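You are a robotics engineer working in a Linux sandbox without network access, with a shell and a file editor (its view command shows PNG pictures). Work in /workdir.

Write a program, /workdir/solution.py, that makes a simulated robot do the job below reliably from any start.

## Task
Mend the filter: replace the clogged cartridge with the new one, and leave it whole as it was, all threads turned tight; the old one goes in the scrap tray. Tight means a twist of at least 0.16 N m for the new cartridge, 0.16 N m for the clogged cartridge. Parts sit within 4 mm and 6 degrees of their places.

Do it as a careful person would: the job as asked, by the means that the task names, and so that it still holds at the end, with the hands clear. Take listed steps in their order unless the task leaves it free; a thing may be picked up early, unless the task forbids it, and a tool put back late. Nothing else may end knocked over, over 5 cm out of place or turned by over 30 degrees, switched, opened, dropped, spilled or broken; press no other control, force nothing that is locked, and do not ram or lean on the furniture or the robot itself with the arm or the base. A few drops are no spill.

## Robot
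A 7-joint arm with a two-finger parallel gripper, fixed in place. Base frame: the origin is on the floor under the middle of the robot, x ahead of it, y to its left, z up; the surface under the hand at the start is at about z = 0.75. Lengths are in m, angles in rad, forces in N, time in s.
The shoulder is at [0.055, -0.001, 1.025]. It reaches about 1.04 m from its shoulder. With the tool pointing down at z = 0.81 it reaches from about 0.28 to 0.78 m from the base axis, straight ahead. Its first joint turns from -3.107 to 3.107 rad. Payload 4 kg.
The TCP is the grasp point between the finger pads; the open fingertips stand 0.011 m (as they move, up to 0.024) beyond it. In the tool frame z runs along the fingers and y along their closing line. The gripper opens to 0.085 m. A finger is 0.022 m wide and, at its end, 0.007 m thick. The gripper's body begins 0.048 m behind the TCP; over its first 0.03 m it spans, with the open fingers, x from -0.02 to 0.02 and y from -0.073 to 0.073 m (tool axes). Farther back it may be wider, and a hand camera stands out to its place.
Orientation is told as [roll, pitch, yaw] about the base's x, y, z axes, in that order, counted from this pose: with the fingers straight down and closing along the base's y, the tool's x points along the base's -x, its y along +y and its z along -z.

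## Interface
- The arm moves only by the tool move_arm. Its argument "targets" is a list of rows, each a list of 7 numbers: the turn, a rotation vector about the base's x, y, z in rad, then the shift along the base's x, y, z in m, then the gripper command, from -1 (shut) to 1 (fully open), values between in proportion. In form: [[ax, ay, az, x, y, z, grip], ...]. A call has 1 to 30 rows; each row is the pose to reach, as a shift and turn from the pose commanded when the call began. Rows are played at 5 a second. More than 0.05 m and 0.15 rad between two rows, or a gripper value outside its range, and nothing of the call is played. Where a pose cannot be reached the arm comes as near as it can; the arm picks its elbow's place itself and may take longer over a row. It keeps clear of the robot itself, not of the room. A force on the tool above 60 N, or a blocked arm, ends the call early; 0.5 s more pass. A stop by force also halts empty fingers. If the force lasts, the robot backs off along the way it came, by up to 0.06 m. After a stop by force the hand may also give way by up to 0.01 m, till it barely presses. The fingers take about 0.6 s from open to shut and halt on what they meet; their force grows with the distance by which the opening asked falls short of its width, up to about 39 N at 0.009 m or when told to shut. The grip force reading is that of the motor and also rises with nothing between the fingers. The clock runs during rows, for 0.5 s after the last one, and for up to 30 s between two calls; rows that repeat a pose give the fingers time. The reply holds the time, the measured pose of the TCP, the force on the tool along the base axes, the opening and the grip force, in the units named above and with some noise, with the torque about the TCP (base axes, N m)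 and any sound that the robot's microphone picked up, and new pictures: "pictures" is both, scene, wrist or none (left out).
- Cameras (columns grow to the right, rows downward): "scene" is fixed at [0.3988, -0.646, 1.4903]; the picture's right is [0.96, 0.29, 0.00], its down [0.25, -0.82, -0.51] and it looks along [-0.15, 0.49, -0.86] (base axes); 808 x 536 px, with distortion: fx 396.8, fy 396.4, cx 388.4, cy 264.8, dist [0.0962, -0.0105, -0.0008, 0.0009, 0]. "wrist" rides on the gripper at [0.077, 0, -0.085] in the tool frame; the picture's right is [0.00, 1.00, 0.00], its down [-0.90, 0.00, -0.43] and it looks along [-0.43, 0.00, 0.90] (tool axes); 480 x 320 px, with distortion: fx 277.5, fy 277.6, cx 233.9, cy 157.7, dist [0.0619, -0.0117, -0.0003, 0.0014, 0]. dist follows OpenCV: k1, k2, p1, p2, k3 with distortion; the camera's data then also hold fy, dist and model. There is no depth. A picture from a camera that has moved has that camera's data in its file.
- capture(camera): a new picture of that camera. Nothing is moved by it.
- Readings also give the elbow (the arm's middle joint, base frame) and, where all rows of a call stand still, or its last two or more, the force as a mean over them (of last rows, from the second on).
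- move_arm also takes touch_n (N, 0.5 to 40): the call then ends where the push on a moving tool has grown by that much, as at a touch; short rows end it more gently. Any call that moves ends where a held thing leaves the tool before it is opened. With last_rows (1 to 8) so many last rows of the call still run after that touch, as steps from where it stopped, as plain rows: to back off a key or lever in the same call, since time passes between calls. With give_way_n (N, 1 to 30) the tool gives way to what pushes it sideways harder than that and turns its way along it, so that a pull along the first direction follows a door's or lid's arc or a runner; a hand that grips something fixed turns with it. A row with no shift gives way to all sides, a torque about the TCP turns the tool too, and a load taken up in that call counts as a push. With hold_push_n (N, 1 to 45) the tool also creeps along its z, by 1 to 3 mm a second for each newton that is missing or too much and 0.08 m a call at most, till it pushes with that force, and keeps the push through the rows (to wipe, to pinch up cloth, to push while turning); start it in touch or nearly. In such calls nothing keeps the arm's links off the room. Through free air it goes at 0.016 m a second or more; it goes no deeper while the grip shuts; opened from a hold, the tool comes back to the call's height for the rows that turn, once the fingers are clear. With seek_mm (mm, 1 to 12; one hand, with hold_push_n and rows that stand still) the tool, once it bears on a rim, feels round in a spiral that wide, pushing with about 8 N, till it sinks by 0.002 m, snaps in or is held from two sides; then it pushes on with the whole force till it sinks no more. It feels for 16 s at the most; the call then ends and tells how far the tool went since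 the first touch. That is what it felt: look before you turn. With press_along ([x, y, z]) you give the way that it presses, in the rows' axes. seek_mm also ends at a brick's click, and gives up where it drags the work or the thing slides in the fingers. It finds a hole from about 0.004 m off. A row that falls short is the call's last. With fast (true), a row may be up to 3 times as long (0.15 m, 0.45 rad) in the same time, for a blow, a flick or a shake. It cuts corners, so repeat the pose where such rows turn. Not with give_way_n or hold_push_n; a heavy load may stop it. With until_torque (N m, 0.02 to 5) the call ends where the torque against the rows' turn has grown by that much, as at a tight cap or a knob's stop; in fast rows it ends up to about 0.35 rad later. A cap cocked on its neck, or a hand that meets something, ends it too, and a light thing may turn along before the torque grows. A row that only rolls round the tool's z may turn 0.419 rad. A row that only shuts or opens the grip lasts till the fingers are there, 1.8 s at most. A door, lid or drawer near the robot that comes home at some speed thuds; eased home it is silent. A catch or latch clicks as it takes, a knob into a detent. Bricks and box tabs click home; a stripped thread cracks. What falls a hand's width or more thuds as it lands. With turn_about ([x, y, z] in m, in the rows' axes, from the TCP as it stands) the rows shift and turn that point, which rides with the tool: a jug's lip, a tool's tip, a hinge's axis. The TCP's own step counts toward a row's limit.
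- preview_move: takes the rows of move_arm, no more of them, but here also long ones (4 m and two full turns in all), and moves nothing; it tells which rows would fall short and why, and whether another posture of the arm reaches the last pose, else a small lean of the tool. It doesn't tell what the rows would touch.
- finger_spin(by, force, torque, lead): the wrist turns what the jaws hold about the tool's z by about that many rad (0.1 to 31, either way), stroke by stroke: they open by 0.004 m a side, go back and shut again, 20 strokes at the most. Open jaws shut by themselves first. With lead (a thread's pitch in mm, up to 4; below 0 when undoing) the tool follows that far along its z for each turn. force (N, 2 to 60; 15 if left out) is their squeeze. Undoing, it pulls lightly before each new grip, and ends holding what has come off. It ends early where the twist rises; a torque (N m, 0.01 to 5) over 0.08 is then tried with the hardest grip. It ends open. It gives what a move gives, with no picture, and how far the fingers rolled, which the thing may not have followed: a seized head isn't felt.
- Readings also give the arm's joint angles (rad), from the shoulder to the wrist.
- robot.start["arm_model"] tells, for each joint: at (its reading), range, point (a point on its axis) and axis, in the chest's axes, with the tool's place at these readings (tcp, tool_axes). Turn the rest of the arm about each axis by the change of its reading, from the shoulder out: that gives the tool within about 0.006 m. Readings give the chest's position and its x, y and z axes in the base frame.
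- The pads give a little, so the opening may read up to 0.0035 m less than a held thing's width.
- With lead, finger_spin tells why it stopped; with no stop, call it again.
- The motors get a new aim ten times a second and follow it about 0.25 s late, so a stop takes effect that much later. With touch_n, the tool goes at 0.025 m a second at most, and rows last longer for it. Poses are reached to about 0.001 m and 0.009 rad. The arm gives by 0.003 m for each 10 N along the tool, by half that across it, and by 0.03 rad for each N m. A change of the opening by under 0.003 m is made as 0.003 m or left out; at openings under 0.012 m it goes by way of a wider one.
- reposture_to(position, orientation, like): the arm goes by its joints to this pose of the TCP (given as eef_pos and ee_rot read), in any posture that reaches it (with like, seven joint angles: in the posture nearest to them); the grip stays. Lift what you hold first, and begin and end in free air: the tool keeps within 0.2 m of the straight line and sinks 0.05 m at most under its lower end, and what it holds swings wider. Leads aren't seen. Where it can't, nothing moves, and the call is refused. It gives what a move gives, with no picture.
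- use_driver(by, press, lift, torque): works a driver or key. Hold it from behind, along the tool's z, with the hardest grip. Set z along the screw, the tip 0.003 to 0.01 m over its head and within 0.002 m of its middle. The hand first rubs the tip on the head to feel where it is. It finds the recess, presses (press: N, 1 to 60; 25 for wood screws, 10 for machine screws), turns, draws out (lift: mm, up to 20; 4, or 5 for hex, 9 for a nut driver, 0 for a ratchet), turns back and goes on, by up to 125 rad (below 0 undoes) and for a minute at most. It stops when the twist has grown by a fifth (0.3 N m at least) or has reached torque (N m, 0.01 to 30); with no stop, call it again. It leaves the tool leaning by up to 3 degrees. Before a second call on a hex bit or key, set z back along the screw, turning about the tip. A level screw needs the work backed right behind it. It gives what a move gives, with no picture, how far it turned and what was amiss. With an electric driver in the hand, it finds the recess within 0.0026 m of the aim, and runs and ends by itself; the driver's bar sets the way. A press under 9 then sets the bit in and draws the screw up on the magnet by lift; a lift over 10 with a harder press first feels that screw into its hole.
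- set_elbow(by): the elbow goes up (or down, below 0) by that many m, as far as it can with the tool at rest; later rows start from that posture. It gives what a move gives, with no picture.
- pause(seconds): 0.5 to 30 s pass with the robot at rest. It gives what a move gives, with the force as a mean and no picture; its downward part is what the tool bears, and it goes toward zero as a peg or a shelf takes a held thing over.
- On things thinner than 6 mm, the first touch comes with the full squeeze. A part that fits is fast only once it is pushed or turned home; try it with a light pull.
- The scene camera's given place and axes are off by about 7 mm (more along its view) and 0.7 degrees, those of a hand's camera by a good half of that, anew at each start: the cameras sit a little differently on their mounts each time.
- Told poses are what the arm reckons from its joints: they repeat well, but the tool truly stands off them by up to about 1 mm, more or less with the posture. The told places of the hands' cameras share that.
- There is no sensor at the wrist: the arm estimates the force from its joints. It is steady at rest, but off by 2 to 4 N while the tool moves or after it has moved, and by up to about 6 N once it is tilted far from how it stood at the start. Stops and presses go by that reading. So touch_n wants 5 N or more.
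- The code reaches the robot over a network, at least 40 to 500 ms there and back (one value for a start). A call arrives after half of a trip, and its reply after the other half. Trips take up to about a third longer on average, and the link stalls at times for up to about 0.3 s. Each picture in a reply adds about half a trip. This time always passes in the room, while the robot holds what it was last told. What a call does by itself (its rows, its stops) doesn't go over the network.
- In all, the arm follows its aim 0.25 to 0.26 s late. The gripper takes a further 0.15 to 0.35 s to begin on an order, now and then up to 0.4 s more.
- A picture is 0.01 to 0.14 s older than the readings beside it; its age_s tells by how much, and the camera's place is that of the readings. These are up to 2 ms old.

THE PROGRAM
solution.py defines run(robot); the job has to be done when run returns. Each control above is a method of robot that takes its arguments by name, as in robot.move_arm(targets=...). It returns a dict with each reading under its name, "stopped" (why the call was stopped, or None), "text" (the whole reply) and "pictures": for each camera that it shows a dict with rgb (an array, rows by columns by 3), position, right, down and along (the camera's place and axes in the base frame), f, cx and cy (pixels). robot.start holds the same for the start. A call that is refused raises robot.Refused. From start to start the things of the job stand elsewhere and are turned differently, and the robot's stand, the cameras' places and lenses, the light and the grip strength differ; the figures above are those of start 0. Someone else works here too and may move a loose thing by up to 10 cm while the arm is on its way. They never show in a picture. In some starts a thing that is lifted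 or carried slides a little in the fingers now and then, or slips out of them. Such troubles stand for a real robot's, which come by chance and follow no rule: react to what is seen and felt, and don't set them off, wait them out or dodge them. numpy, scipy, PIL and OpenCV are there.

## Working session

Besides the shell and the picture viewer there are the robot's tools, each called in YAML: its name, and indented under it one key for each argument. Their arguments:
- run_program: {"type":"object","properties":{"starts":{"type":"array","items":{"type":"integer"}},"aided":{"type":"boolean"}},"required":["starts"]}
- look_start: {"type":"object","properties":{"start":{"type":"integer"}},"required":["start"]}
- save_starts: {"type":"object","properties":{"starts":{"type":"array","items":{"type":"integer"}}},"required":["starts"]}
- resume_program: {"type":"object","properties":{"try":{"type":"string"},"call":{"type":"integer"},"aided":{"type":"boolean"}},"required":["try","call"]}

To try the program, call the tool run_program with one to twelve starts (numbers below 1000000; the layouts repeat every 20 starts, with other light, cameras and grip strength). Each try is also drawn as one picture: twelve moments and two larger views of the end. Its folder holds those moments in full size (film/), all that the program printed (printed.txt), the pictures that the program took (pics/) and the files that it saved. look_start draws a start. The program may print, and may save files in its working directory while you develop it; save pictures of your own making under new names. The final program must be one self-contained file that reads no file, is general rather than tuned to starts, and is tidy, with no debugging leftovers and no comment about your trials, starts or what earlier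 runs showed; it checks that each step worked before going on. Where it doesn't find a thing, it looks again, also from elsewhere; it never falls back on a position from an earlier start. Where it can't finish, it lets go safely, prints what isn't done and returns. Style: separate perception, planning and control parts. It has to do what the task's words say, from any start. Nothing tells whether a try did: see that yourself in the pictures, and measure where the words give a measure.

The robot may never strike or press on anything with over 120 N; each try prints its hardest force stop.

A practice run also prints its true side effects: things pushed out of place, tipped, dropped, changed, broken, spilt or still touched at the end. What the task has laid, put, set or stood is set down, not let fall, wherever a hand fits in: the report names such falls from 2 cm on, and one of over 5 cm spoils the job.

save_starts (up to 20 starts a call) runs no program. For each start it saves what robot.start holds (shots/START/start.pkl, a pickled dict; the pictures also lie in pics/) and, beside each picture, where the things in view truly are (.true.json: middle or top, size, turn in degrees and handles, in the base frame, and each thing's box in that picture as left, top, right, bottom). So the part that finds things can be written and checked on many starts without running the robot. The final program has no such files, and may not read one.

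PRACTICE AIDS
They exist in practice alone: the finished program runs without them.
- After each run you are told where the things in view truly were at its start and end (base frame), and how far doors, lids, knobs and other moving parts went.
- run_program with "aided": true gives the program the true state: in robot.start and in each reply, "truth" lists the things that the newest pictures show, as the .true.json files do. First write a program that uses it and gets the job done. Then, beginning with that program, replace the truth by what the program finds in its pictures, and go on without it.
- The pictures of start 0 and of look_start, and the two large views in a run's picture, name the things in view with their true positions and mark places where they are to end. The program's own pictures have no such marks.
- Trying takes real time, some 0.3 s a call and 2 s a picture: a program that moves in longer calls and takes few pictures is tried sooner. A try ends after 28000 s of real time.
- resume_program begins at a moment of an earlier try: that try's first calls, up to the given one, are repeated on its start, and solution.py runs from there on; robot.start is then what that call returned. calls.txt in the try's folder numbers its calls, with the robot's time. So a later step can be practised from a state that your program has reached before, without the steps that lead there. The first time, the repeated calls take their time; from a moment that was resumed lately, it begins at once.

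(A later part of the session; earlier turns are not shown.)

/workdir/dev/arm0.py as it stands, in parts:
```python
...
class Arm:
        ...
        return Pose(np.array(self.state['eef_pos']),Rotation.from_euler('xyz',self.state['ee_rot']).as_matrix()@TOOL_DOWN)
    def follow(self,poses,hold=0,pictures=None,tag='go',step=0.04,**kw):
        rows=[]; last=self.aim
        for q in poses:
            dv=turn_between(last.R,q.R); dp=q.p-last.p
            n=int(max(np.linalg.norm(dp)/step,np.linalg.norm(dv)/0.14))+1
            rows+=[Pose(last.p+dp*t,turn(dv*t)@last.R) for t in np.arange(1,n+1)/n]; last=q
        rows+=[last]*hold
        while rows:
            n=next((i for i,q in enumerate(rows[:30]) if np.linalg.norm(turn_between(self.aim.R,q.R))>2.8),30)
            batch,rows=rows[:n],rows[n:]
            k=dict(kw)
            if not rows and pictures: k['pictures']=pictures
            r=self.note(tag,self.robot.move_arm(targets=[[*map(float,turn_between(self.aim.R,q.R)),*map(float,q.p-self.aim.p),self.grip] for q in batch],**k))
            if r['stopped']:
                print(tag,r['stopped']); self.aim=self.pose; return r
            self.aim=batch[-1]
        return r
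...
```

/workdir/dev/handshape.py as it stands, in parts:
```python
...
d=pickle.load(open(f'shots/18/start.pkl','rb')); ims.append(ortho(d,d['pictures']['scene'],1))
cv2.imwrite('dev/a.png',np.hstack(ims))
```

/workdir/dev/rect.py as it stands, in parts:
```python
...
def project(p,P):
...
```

run_program:
  starts: [32,33,34,35,36,37,38,39,8,2,9,7]
  aided: true

```text
start 32: the program ran to its end; ended at 27 s after 8 calls; force stops 0; side effects: none; picture: runs/008_start32/film.png
truly, at the start (base frame, m): clay filter pot middle [0.37, -0.506, 0.82], turned -158.0 degrees; clay filter lid middle [0.37, -0.506, 0.908], turned -158.0 degrees; new cartridge middle [0.255, -0.706, 0.776], turned -122.0 degrees; scrap tray top [0.077, -0.538, 0.754], turned -132.0 degrees; scrap tray middle [0.077, -0.538, 0.767], turned -132.0 degrees
truly, at the end (base frame, m): clay filter pot middle [0.37, -0.506, 0.82], turned -158.0 degrees; clay filter lid middle [0.37, -0.506, 0.908], turned -158.0 degrees; new cartridge middle [0.255, -0.706, 0.776], turned -122.0 degrees; scrap tray top [0.077, -0.538, 0.754], turned -132.0 degrees; leaflet middle [0.636, -0.642, 0.883], turned -127.0 degrees; scrap tray middle [0.077, -0.538, 0.767], turned -132.0 degrees

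start 33: the program ran to its end; ended at 27 s after 8 calls; force stops 0; side effects: none; picture: runs/008_start33/film.png
truly, at the start (base frame, m): clay filter pot middle [0.343, -0.446, 0.82], turned -112.0 degrees; clay filter lid middle [0.343, -0.446, 0.908], turned -112.0 degrees; new cartridge middle [0.228, -0.682, 0.776], turned 0.0 degrees; scrap tray top [0.107, -0.554, 0.754], turned -112.0 degrees; scrap tray middle [0.107, -0.554, 0.767], turned -112.0 degrees
truly, at the end (base frame, m): clay filter pot middle [0.343, -0.446, 0.82], turned -112.0 degrees; clay filter lid middle [0.343, -0.446, 0.908], turned -112.0 degrees; new cartridge middle [0.228, -0.682, 0.776], turned 0.0 degrees; scrap tray top [0.107, -0.554, 0.754], turned -112.0 degrees; leaflet middle [0.594, -0.585, 0.883], turned -137.0 degrees; scrap tray middle [0.107, -0.554, 0.767], turned -112.0 degrees

start 34: the program ran to its end; ended at 28 s after 8 calls; force stops 0; side effects: none; picture: runs/008_start34/film.png
truly, at the start (base frame, m): clay filter pot middle [0.546, 0.413, 0.82], turned -81.0 degrees; clay filter lid middle [0.546, 0.413, 0.908], turned -81.0 degrees; new cartridge middle [0.879, 0.306, 0.776], turned -25.0 degrees; scrap tray top [0.696, 0.177, 0.754], turned -140.0 degrees
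truly, at the end (base frame, m): clay filter pot middle [0.546, 0.413, 0.82], turned -81.0 degrees; clay filter lid middle [0.546, 0.413, 0.908], turned -81.0 degrees; new cartridge middle [0.879, 0.306, 0.776], turned -25.0 degrees; scrap tray middle [0.696, 0.177, 0.767], turned -140.0 degrees; leaflet middle [0.822, 0.645, 0.883], turned -41.0 degrees

start 35: the program ran to its end; ended at 25 s after 8 calls; force stops 0; side effects: none; picture: runs/008_start35/film.png
truly, at the start (base frame, m): clay filter pot middle [0.269, -0.51, 0.82], turned -169.0 degrees; clay filter lid middle [0.269, -0.51, 0.908], turned -169.0 degrees; new cartridge middle [0.133, -0.748, 0.776], turned 53.0 degrees; scrap tray top [-0.004, -0.595, 0.754], turned -122.0 degrees; scrap tray middle [-0.004, -0.595, 0.767], turned -122.0 degrees
truly, at the end (base frame, m): clay filter pot middle [0.269, -0.51, 0.82], turned -169.0 degrees; clay filter lid middle [0.269, -0.51, 0.908], turned -169.0 degrees; new cartridge middle [0.133, -0.748, 0.776], turned 53.0 degrees; scrap tray top [-0.004, -0.595, 0.754], turned -122.0 degrees; leaflet middle [0.52, -0.628, 0.883], turned -136.0 degrees; scrap tray middle [-0.004, -0.595, 0.767], turned -122.0 degrees

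start 36: the program ran to its end; ended at 26 s after 8 calls; force stops 0; side effects: none; picture: runs/008_start36/film.png
truly, at the start (base frame, m): clay filter pot middle [0.423, -0.416, 0.82], turned 173.0 degrees; clay filter lid middle [0.423, -0.416, 0.908], turned 173.0 degrees; new cartridge middle [0.271, -0.778, 0.776], turned 70.0 degrees; scrap tray top [0.216, -0.608, 0.754], turned -172.0 degrees; scrap tray middle [0.216, -0.608, 0.767], turned -172.0 degrees
truly, at the end (base frame, m): clay filter pot middle [0.423, -0.416, 0.82], turned 173.0 degrees; clay filter lid middle [0.423, -0.416, 0.908], turned 173.0 degrees; new cartridge middle [0.271, -0.778, 0.776], turned 70.0 degrees; scrap tray top [0.216, -0.608, 0.754], turned -172.0 degrees; scrap tray middle [0.216, -0.608, 0.767], turned -172.0 degrees; leaflet middle [0.553, -0.749, 0.883], turned -137.0 degrees

start 37: the program ran to its end; ended at 30 s after 8 calls; force stops 0; side effects: none; picture: runs/008_start37/film.png
truly, at the start (base frame, m): clay filter pot middle [0.494, -0.093, 0.82], turned -40.0 degrees; clay filter lid middle [0.494, -0.093, 0.908], turned -40.0 degrees; new cartridge middle [0.53, -0.324, 0.776], turned 169.0 degrees; scrap tray top [0.342, -0.455, 0.754], turned -88.0 degrees; leaflet middle [0.757, -0.246, 0.883], turned -89.0 degrees
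truly, at the end (base frame, m): clay filter pot middle [0.494, -0.093, 0.82], turned -40.0 degrees; clay filter lid middle [0.494, -0.093, 0.908], turned -40.0 degrees; new cartridge middle [0.53, -0.324, 0.776], turned 169.0 degrees; scrap tray top [0.342, -0.455, 0.754], turned -88.0 degrees; leaflet middle [0.757, -0.246, 0.883], turned -89.0 degrees

start 38: the program ran to its end; ended at 25 s after 8 calls; force stops 0; side effects: none; picture: runs/008_start38/film.png
truly, at the start (base frame, m): clay filter pot middle [0.41, -0.504, 0.82], turned -158.0 degrees; clay filter lid middle [0.41, -0.504, 0.908], turned -158.0 degrees; new cartridge middle [0.314, -0.759, 0.776], turned 9.0 degrees; scrap tray top [0.195, -0.635, 0.754], turned -150.0 degrees
truly, at the end (base frame, m): clay filter pot middle [0.41, -0.504, 0.82], turned -158.0 degrees; clay filter lid middle [0.41, -0.504, 0.908], turned -158.0 degrees; new cartridge middle [0.314, -0.759, 0.776], turned 9.0 degrees; scrap tray top [0.195, -0.635, 0.754], turned -150.0 degrees; scrap tray middle [0.195, -0.635, 0.767], turned -150.0 degrees; leaflet middle [0.61, -0.744, 0.883], turned -126.0 degrees

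start 39: the program ran to its end; ended at 29 s after 8 calls; force stops 0; side effects: none; picture: runs/008_start39/film.png
truly, at the start (base frame, m): clay filter pot middle [0.309, -0.432, 0.82], turned -129.0 degrees; clay filter lid middle [0.309, -0.432, 0.908], turned -129.0 degrees; new cartridge middle [0.191, -0.769, 0.776], turned 151.0 degrees; scrap tray top [0.118, -0.56, 0.754], turned 158.0 degrees
truly, at the end (base frame, m): clay filter pot middle [0.309, -0.432, 0.82], turned -129.0 degrees; clay filter lid middle [0.309, -0.432, 0.908], turned -129.0 degrees; new cartridge middle [0.191, -0.769, 0.776], turned 151.0 degrees; scrap tray top [0.118, -0.56, 0.754], turned 158.0 degrees; scrap tray middle [0.118, -0.56, 0.767], turned 158.0 degrees; leaflet middle [0.61, -0.658, 0.883], turned -136.0 degrees

start 8: the program ran to its end; ended at 27 s after 8 calls; force stops 0; side effects: none; picture: runs/008_start8/film.png
truly, at the start (base frame, m): clay filter pot middle [0.285, -0.373, 0.82], turned 176.0 degrees; clay filter lid middle [0.285, -0.373, 0.908], turned 176.0 degrees; new cartridge middle [0.176, -0.59, 0.776], turned 20.0 degrees; scrap tray top [0.026, -0.477, 0.754], turned -127.0 degrees; scrap tray middle [0.026, -0.477, 0.767], turned -127.0 degrees
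truly, at the end (base frame, m): clay filter pot middle [0.285, -0.373, 0.82], turned 176.0 degrees; clay filter lid middle [0.285, -0.373, 0.908], turned 176.0 degrees; new cartridge middle [0.176, -0.59, 0.776], turned 20.0 degrees; scrap tray top [0.026, -0.477, 0.754], turned -127.0 degrees; scrap tray middle [0.026, -0.477, 0.767], turned -127.0 degrees; leaflet middle [0.515, -0.615, 0.883], turned -127.0 degrees

start 2: the program ran to its end; ended at 26 s after 8 calls; force stops 0; side effects: none; picture: runs/008_start2/film.png
truly, at the start (base frame, m): clay filter pot middle [0.599, -0.196, 0.82], turned -140.0 degrees; clay filter lid middle [0.599, -0.196, 0.908], turned -140.0 degrees; new cartridge middle [0.629, -0.487, 0.776], turned 174.0 degrees; scrap tray top [0.45, -0.486, 0.754], turned -83.0 degrees; scrap tray middle [0.45, -0.486, 0.767], turned -83.0 degrees
truly, at the end (base frame, m): clay filter pot middle [0.599, -0.196, 0.82], turned -140.0 degrees; clay filter lid middle [0.599, -0.196, 0.908], turned -140.0 degrees; new cartridge middle [0.629, -0.487, 0.776], turned 174.0 degrees; scrap tray top [0.45, -0.486, 0.754], turned -83.0 degrees; leaflet middle [0.882, -0.162, 0.883], turned -98.0 degrees; scrap tray middle [0.45, -0.486, 0.767], turned -83.0 degrees

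start 9: the program ran to its end; ended at 31 s after 8 calls; force stops 0; side effects: none; picture: runs/008_start9/film.png
truly, at the start (base frame, m): clay filter pot middle [0.347, -0.421, 0.82], turned 179.0 degrees; clay filter lid middle [0.347, -0.421, 0.908], turned 179.0 degrees; new cartridge middle [0.219, -0.68, 0.776], turned -2.0 degrees; scrap tray top [0.088, -0.518, 0.754], turned -157.0 degrees
truly, at the end (base frame, m): clay filter pot middle [0.347, -0.421, 0.82], turned 179.0 degrees; clay filter lid middle [0.347, -0.421, 0.908], turned 179.0 degrees; new cartridge middle [0.219, -0.68, 0.776], turned -2.0 degrees; scrap tray top [0.088, -0.518, 0.754], turned -157.0 degrees; scrap tray middle [0.088, -0.518, 0.767], turned -157.0 degrees; leaflet middle [0.623, -0.63, 0.883], turned -135.0 degrees

start 7: the program ran to its end; ended at 25 s after 8 calls; force stops 0; side effects: none; picture: runs/008_start7/film.png
truly, at the start (base frame, m): clay filter pot middle [0.255, -0.589, 0.82], turned 165.0 degrees; clay filter lid middle [0.255, -0.589, 0.908], turned 165.0 degrees; new cartridge middle [0.005, -0.759, 0.776], turned -32.0 degrees; scrap tray top [0.011, -0.563, 0.754], turned 163.0 degrees; scrap tray middle [0.011, -0.563, 0.767], turned 163.0 degrees
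truly, at the end (base frame, m): clay filter pot middle [0.255, -0.589, 0.82], turned 165.0 degrees; clay filter lid middle [0.255, -0.589, 0.908], turned 165.0 degrees; new cartridge middle [0.005, -0.759, 0.776], turned -32.0 degrees; scrap tray top [0.011, -0.563, 0.754], turned 163.0 degrees; scrap tray middle [0.011, -0.563, 0.767], turned 163.0 degrees; leaflet middle [0.361, -0.882, 0.883], turned 178.0 degrees
```

```bash
cd /workdir; cat > dev/data.py <<'E'
import pickle,glob,numpy as np,cv2,re
def runs(*pats):
    out=[]
    for p in pats: out+=sorted(glob.glob(f'/workdir/runs/{p}'),key=lambda s:(s.split('_start')[0],int(re.findall(r'start(\d+)',s)[0])))
    return out
def load(d):
    L=pickle.load(open(d+'/log.pkl','rb'))
    T={}; out=[]
    for tag,r in L:
        for t in r.get('truth') or []:
            if 'centre' in t: T[t['name']]=t
        out.append((tag,r,dict(T)))
    return out
E
cat > dev/cstat.py <<'E'
import sys; sys.path.insert(0,'dev')
from data import *; from rect import project
rng=np.random.default_rng(0)
cols={'lid':(0,0,255),'wood':(0,200,0),'tray':(200,200,200),'white':(255,255,0),'blue':(255,100,0),'floor':(0,255,255),'leaf':(255,0,255)}
canv=np.zeros((6*220,4*440,3),'u1')
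for k,d in enumerate(runs('007*','008*')):
    L=load(d); T=L[-1][2]
    pot=np.array(T['clay filter lid']['centre']); tray=np.array(T['scrap tray']['centre']); c=T['new cartridge']
    ax=np.array([np.cos(np.radians(c['yaw'])),np.sin(np.radians(c['yaw'])),0]); cc=np.array(c['centre'])
    rad=pot.copy(); rad[2]=0; rad/=np.linalg.norm(rad); left=np.array([-rad[1],rad[0],0])
    U=lambda n,s: rng.uniform(-s,s,(n,3))*[1,1,0]
    S={'lid':pot+U(150,0.06),'tray':tray+U(60,0.04),'white':cc+[0,0,0.02]+U(30,0.012),'blue':cc-0.045*ax+[0,0,0.025]+U(10,0.003),
       'wood':np.vstack([(tray+pot)/2*[1,1,0]+[0,0,.75]-0.1*rad+U(80,0.02),cc+0.07*np.cross(ax,[0,0,1])+U(40,.01)-[0,0,.026],pot*[1,1,0]+[0,0,.75]+0.18*left-0.05*rad+U(100,0.03)]),'floor':0.15*rad+[0,0,.75]+U(200,0.2)*0.3+0.25*left}
    y0,x0=(k//4)*220,(k%4)*440
    cell=canv[y0:y0+220,x0:x0+440]
    for h in range(-10,60,10): cv2.line(cell,(int((h+15)*6),0),(int((h+15)*6),219),(50,50,50))
    for s in range(0,11,2): cv2.line(cell,(0,210-s*20),(439,210-s*20),(50,50,50))
    for tag,r,_ in L:
        if tag!='over': continue
        p=r['pictures']['wrist']; hsv=cv2.cvtColor(cv2.GaussianBlur(p['rgb'],(0,0),1).astype('f4')/255,cv2.COLOR_RGB2HSV)
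        for n,P in S.items():
            u,v=project(p,P); ok=(u>2)&(u<477)&(v>2)&(v<215)
            for h,s,val in hsv[v[ok].astype(int),u[ok].astype(int)]:
                if n=='blue': h=h-170
                h=(h+180)%360-180
                x,y=int((h+15)*6),int(210-s*200)
                if 0<=x<440: cell[y,x]=cols[n]
    cv2.putText(cell,d.split('start')[1],(2,14),0,.5,(255,255,255)); cv2.rectangle(cell,(0,0),(439,219),(120,120,120))
cv2.imwrite('dev/a.png',cv2.dilate(canv,np.ones((2,2),'u1')))
E
python3 dev/cstat.py
```

```text
Traceback (most recent call last):
  File "/workdir/dev/cstat.py", line 8, in <module>
    pot=np.array(T['clay filter lid']['centre']); tray=np.array(T['scrap tray']['centre']); c=T['new cartridge']
                                                                ~^^^^^^^^^^^^^^
KeyError: 'scrap tray'
```

View /workdir/dev/a.png

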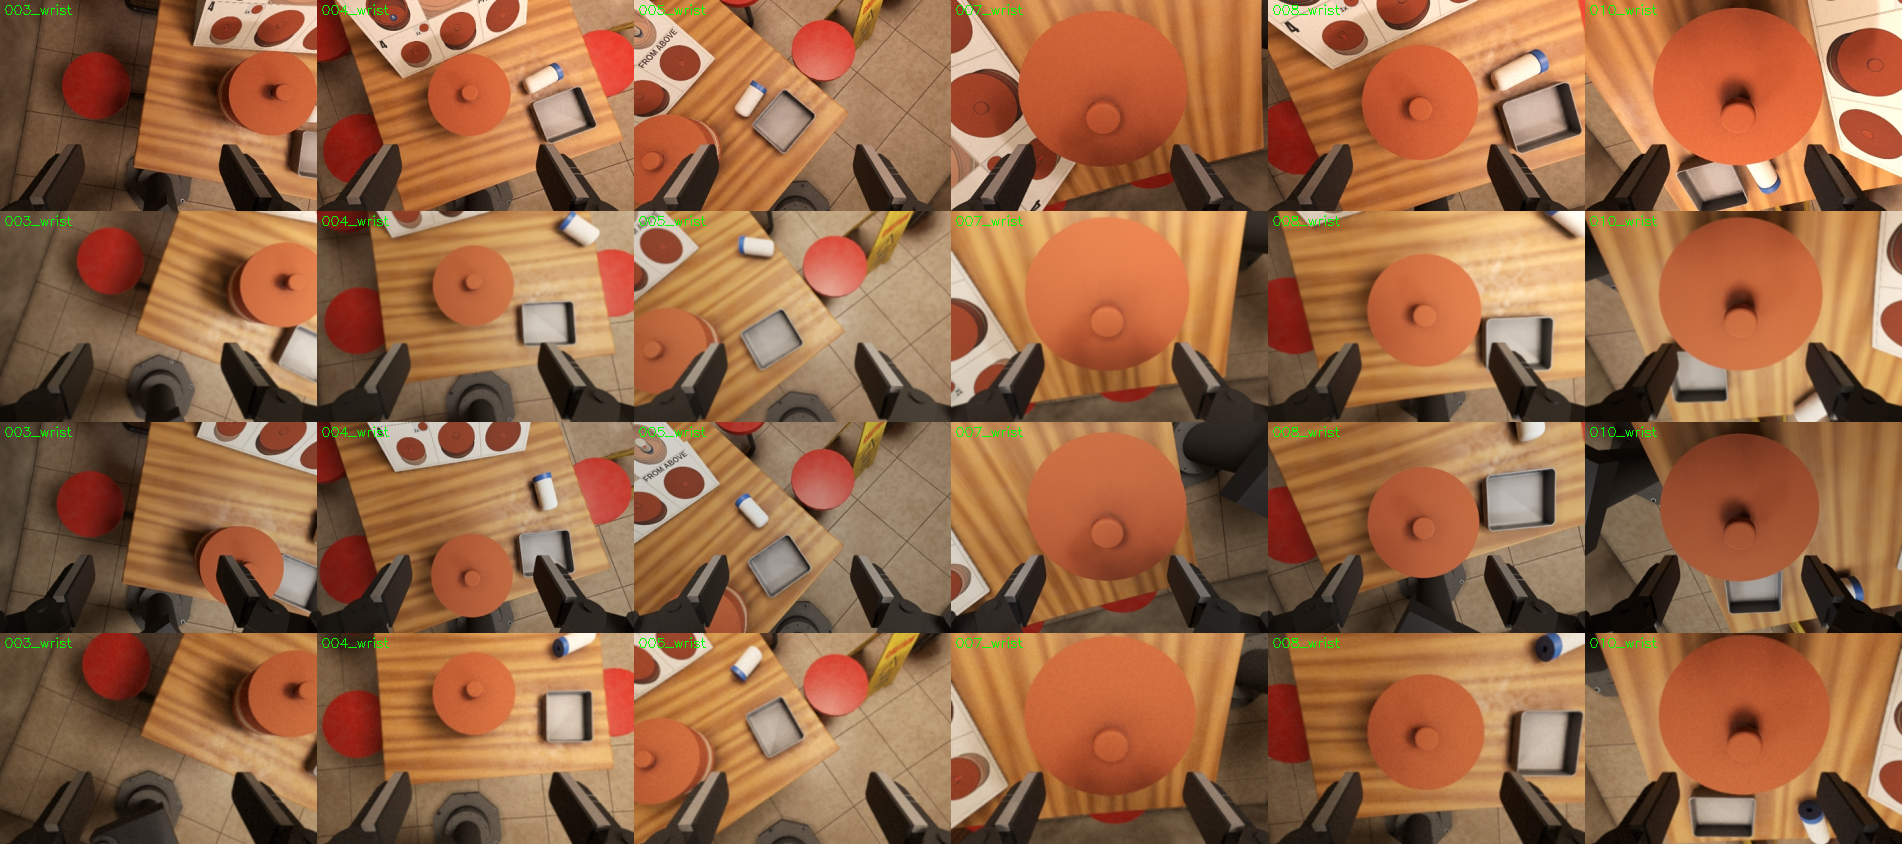

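```bash
cd /workdir; python3 - <<'E'
s=open('dev/data.py').read()
s=s.replace("            if 'centre' in t: T[t['name']]=t\n","            if 'centre' in t: T[t['name']]=t\n            else: T[t['name']]=dict(t,centre=[*t['top'][:2],0.767])\n")
open('dev/data.py','w').write(s)
E
python3 dev/cstat.py
```

```text
(no output)
```

View /workdir/dev/a.png

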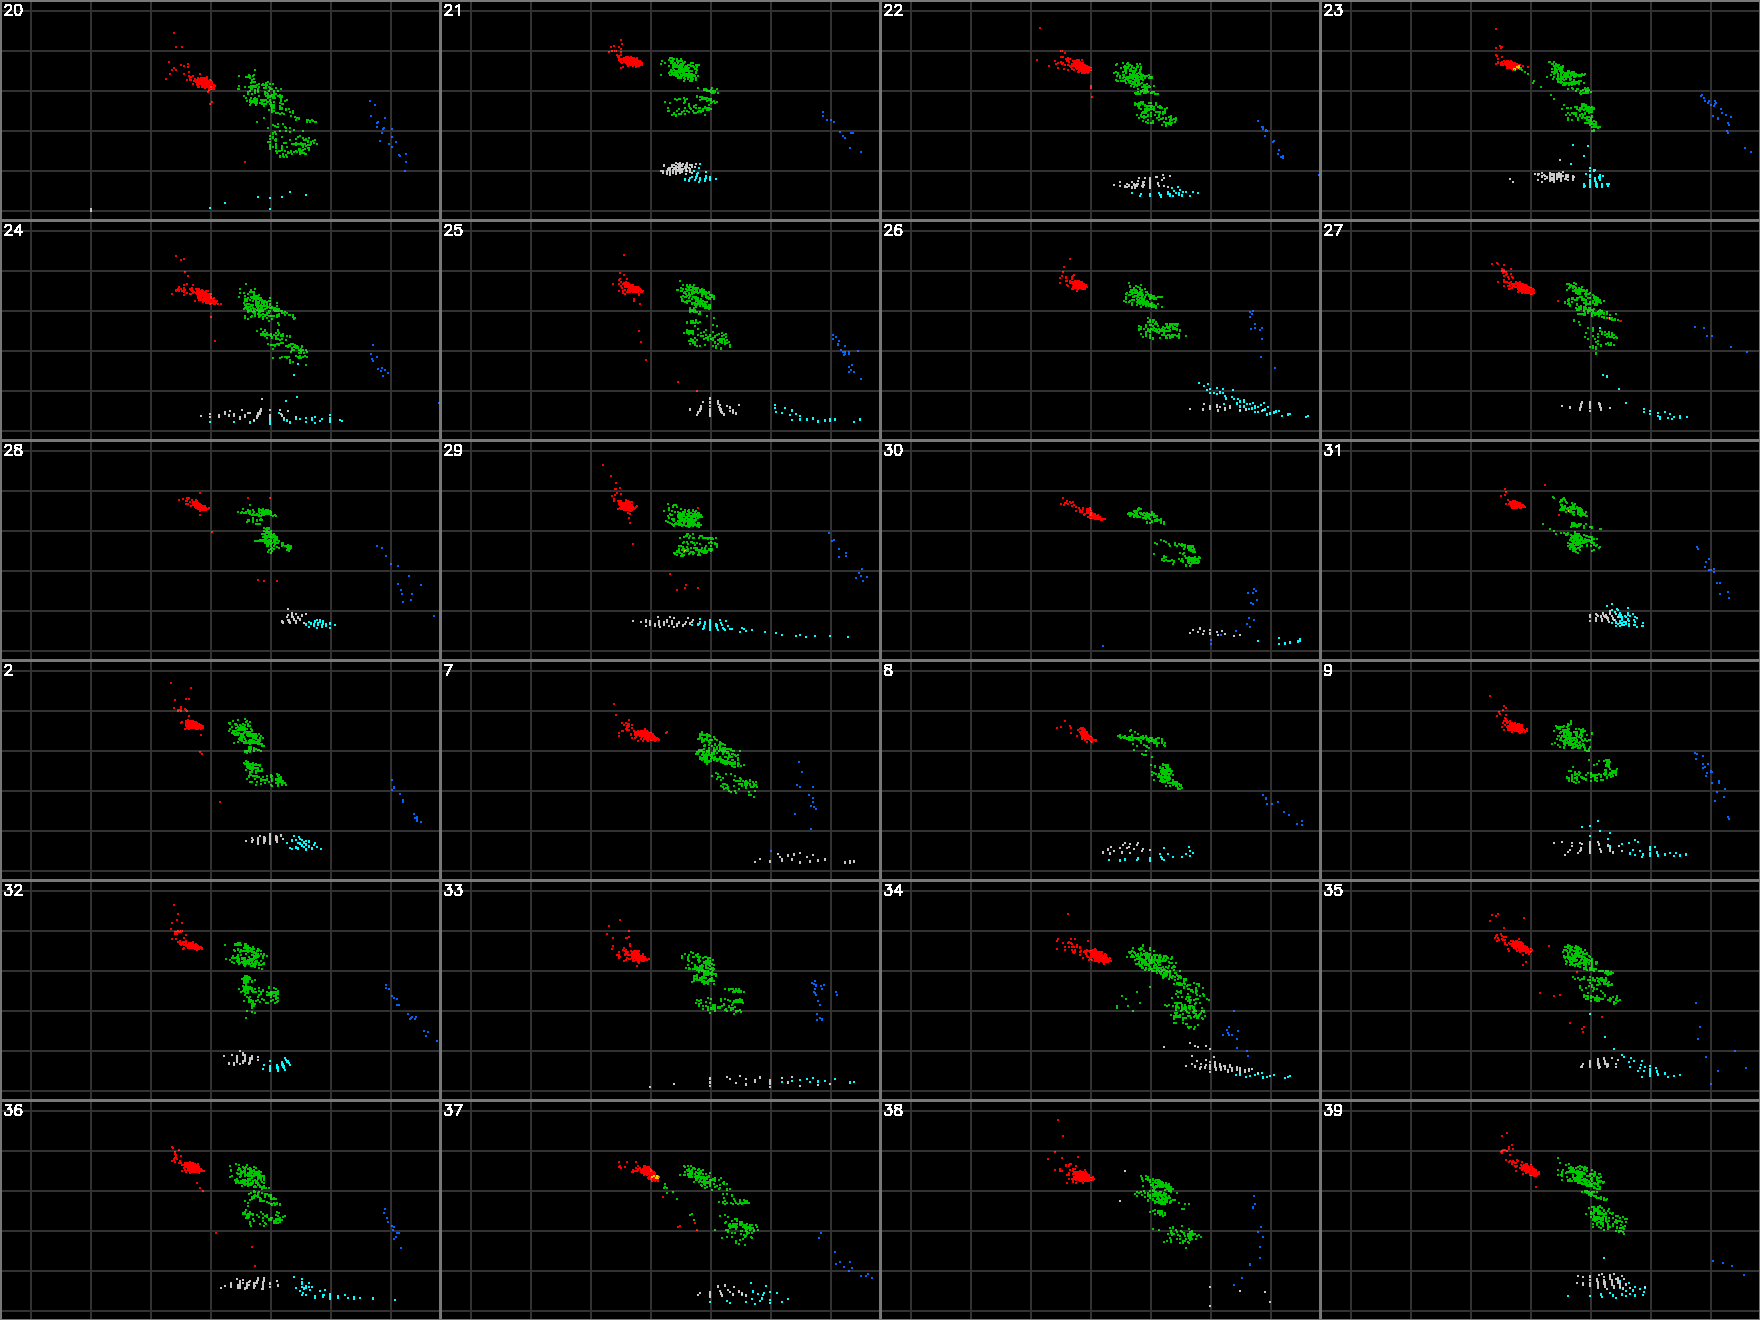

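```bash
cd /workdir; python3 - <<'E'
import sys; sys.path.insert(0,'dev')
from data import *; from rect import project
L=load('runs/005_start0')
ims=[]
for i in (3,8):
    r=L[i][1]; p=r['pictures']['wrist']
    c=np.array([0.133,-0.656,0.776]); ax=np.array([np.cos(np.radians(54)),np.sin(np.radians(54)),-0.035]); n=np.cross(ax,p['position']-c); n/=np.linalg.norm(n)
    I,J=np.mgrid[0:400,0:700]
    W=c+((J-350)*0.0002)[...,None]*ax+((I-200)*0.0002)[...,None]*n
    u,v=project(p,W); im=cv2.remap(p['rgb'][:,:,::-1].copy(),u.astype('f4'),v.astype('f4'),cv2.INTER_CUBIC)
    for k in range(0,700,50): cv2.line(im,(k,0),(k,400),(0,160,0))
    for k in range(0,400,50): cv2.line(im,(0,k),(700,k),(0,160,0))
    ims.append(im)
L=load('runs/003_start0')
r=L[0][1]; p=r['pictures']['wrist']
for p in (L[0][1]['pictures']['wrist'],load('runs/006_start14')[-1][1]['pictures']['wrist']):
    ims.append(cv2.resize(p['rgb'][:,:,::-1][70:170,20:195] if len(ims)==2 else p['rgb'][:,:,::-1][220:320,230:405],(700,400),interpolation=cv2.INTER_CUBIC))
cv2.imwrite('dev/a.png',np.vstack([np.hstack(ims[:2]),np.hstack(ims[2:])]))
E
```

```text
(no output)
```

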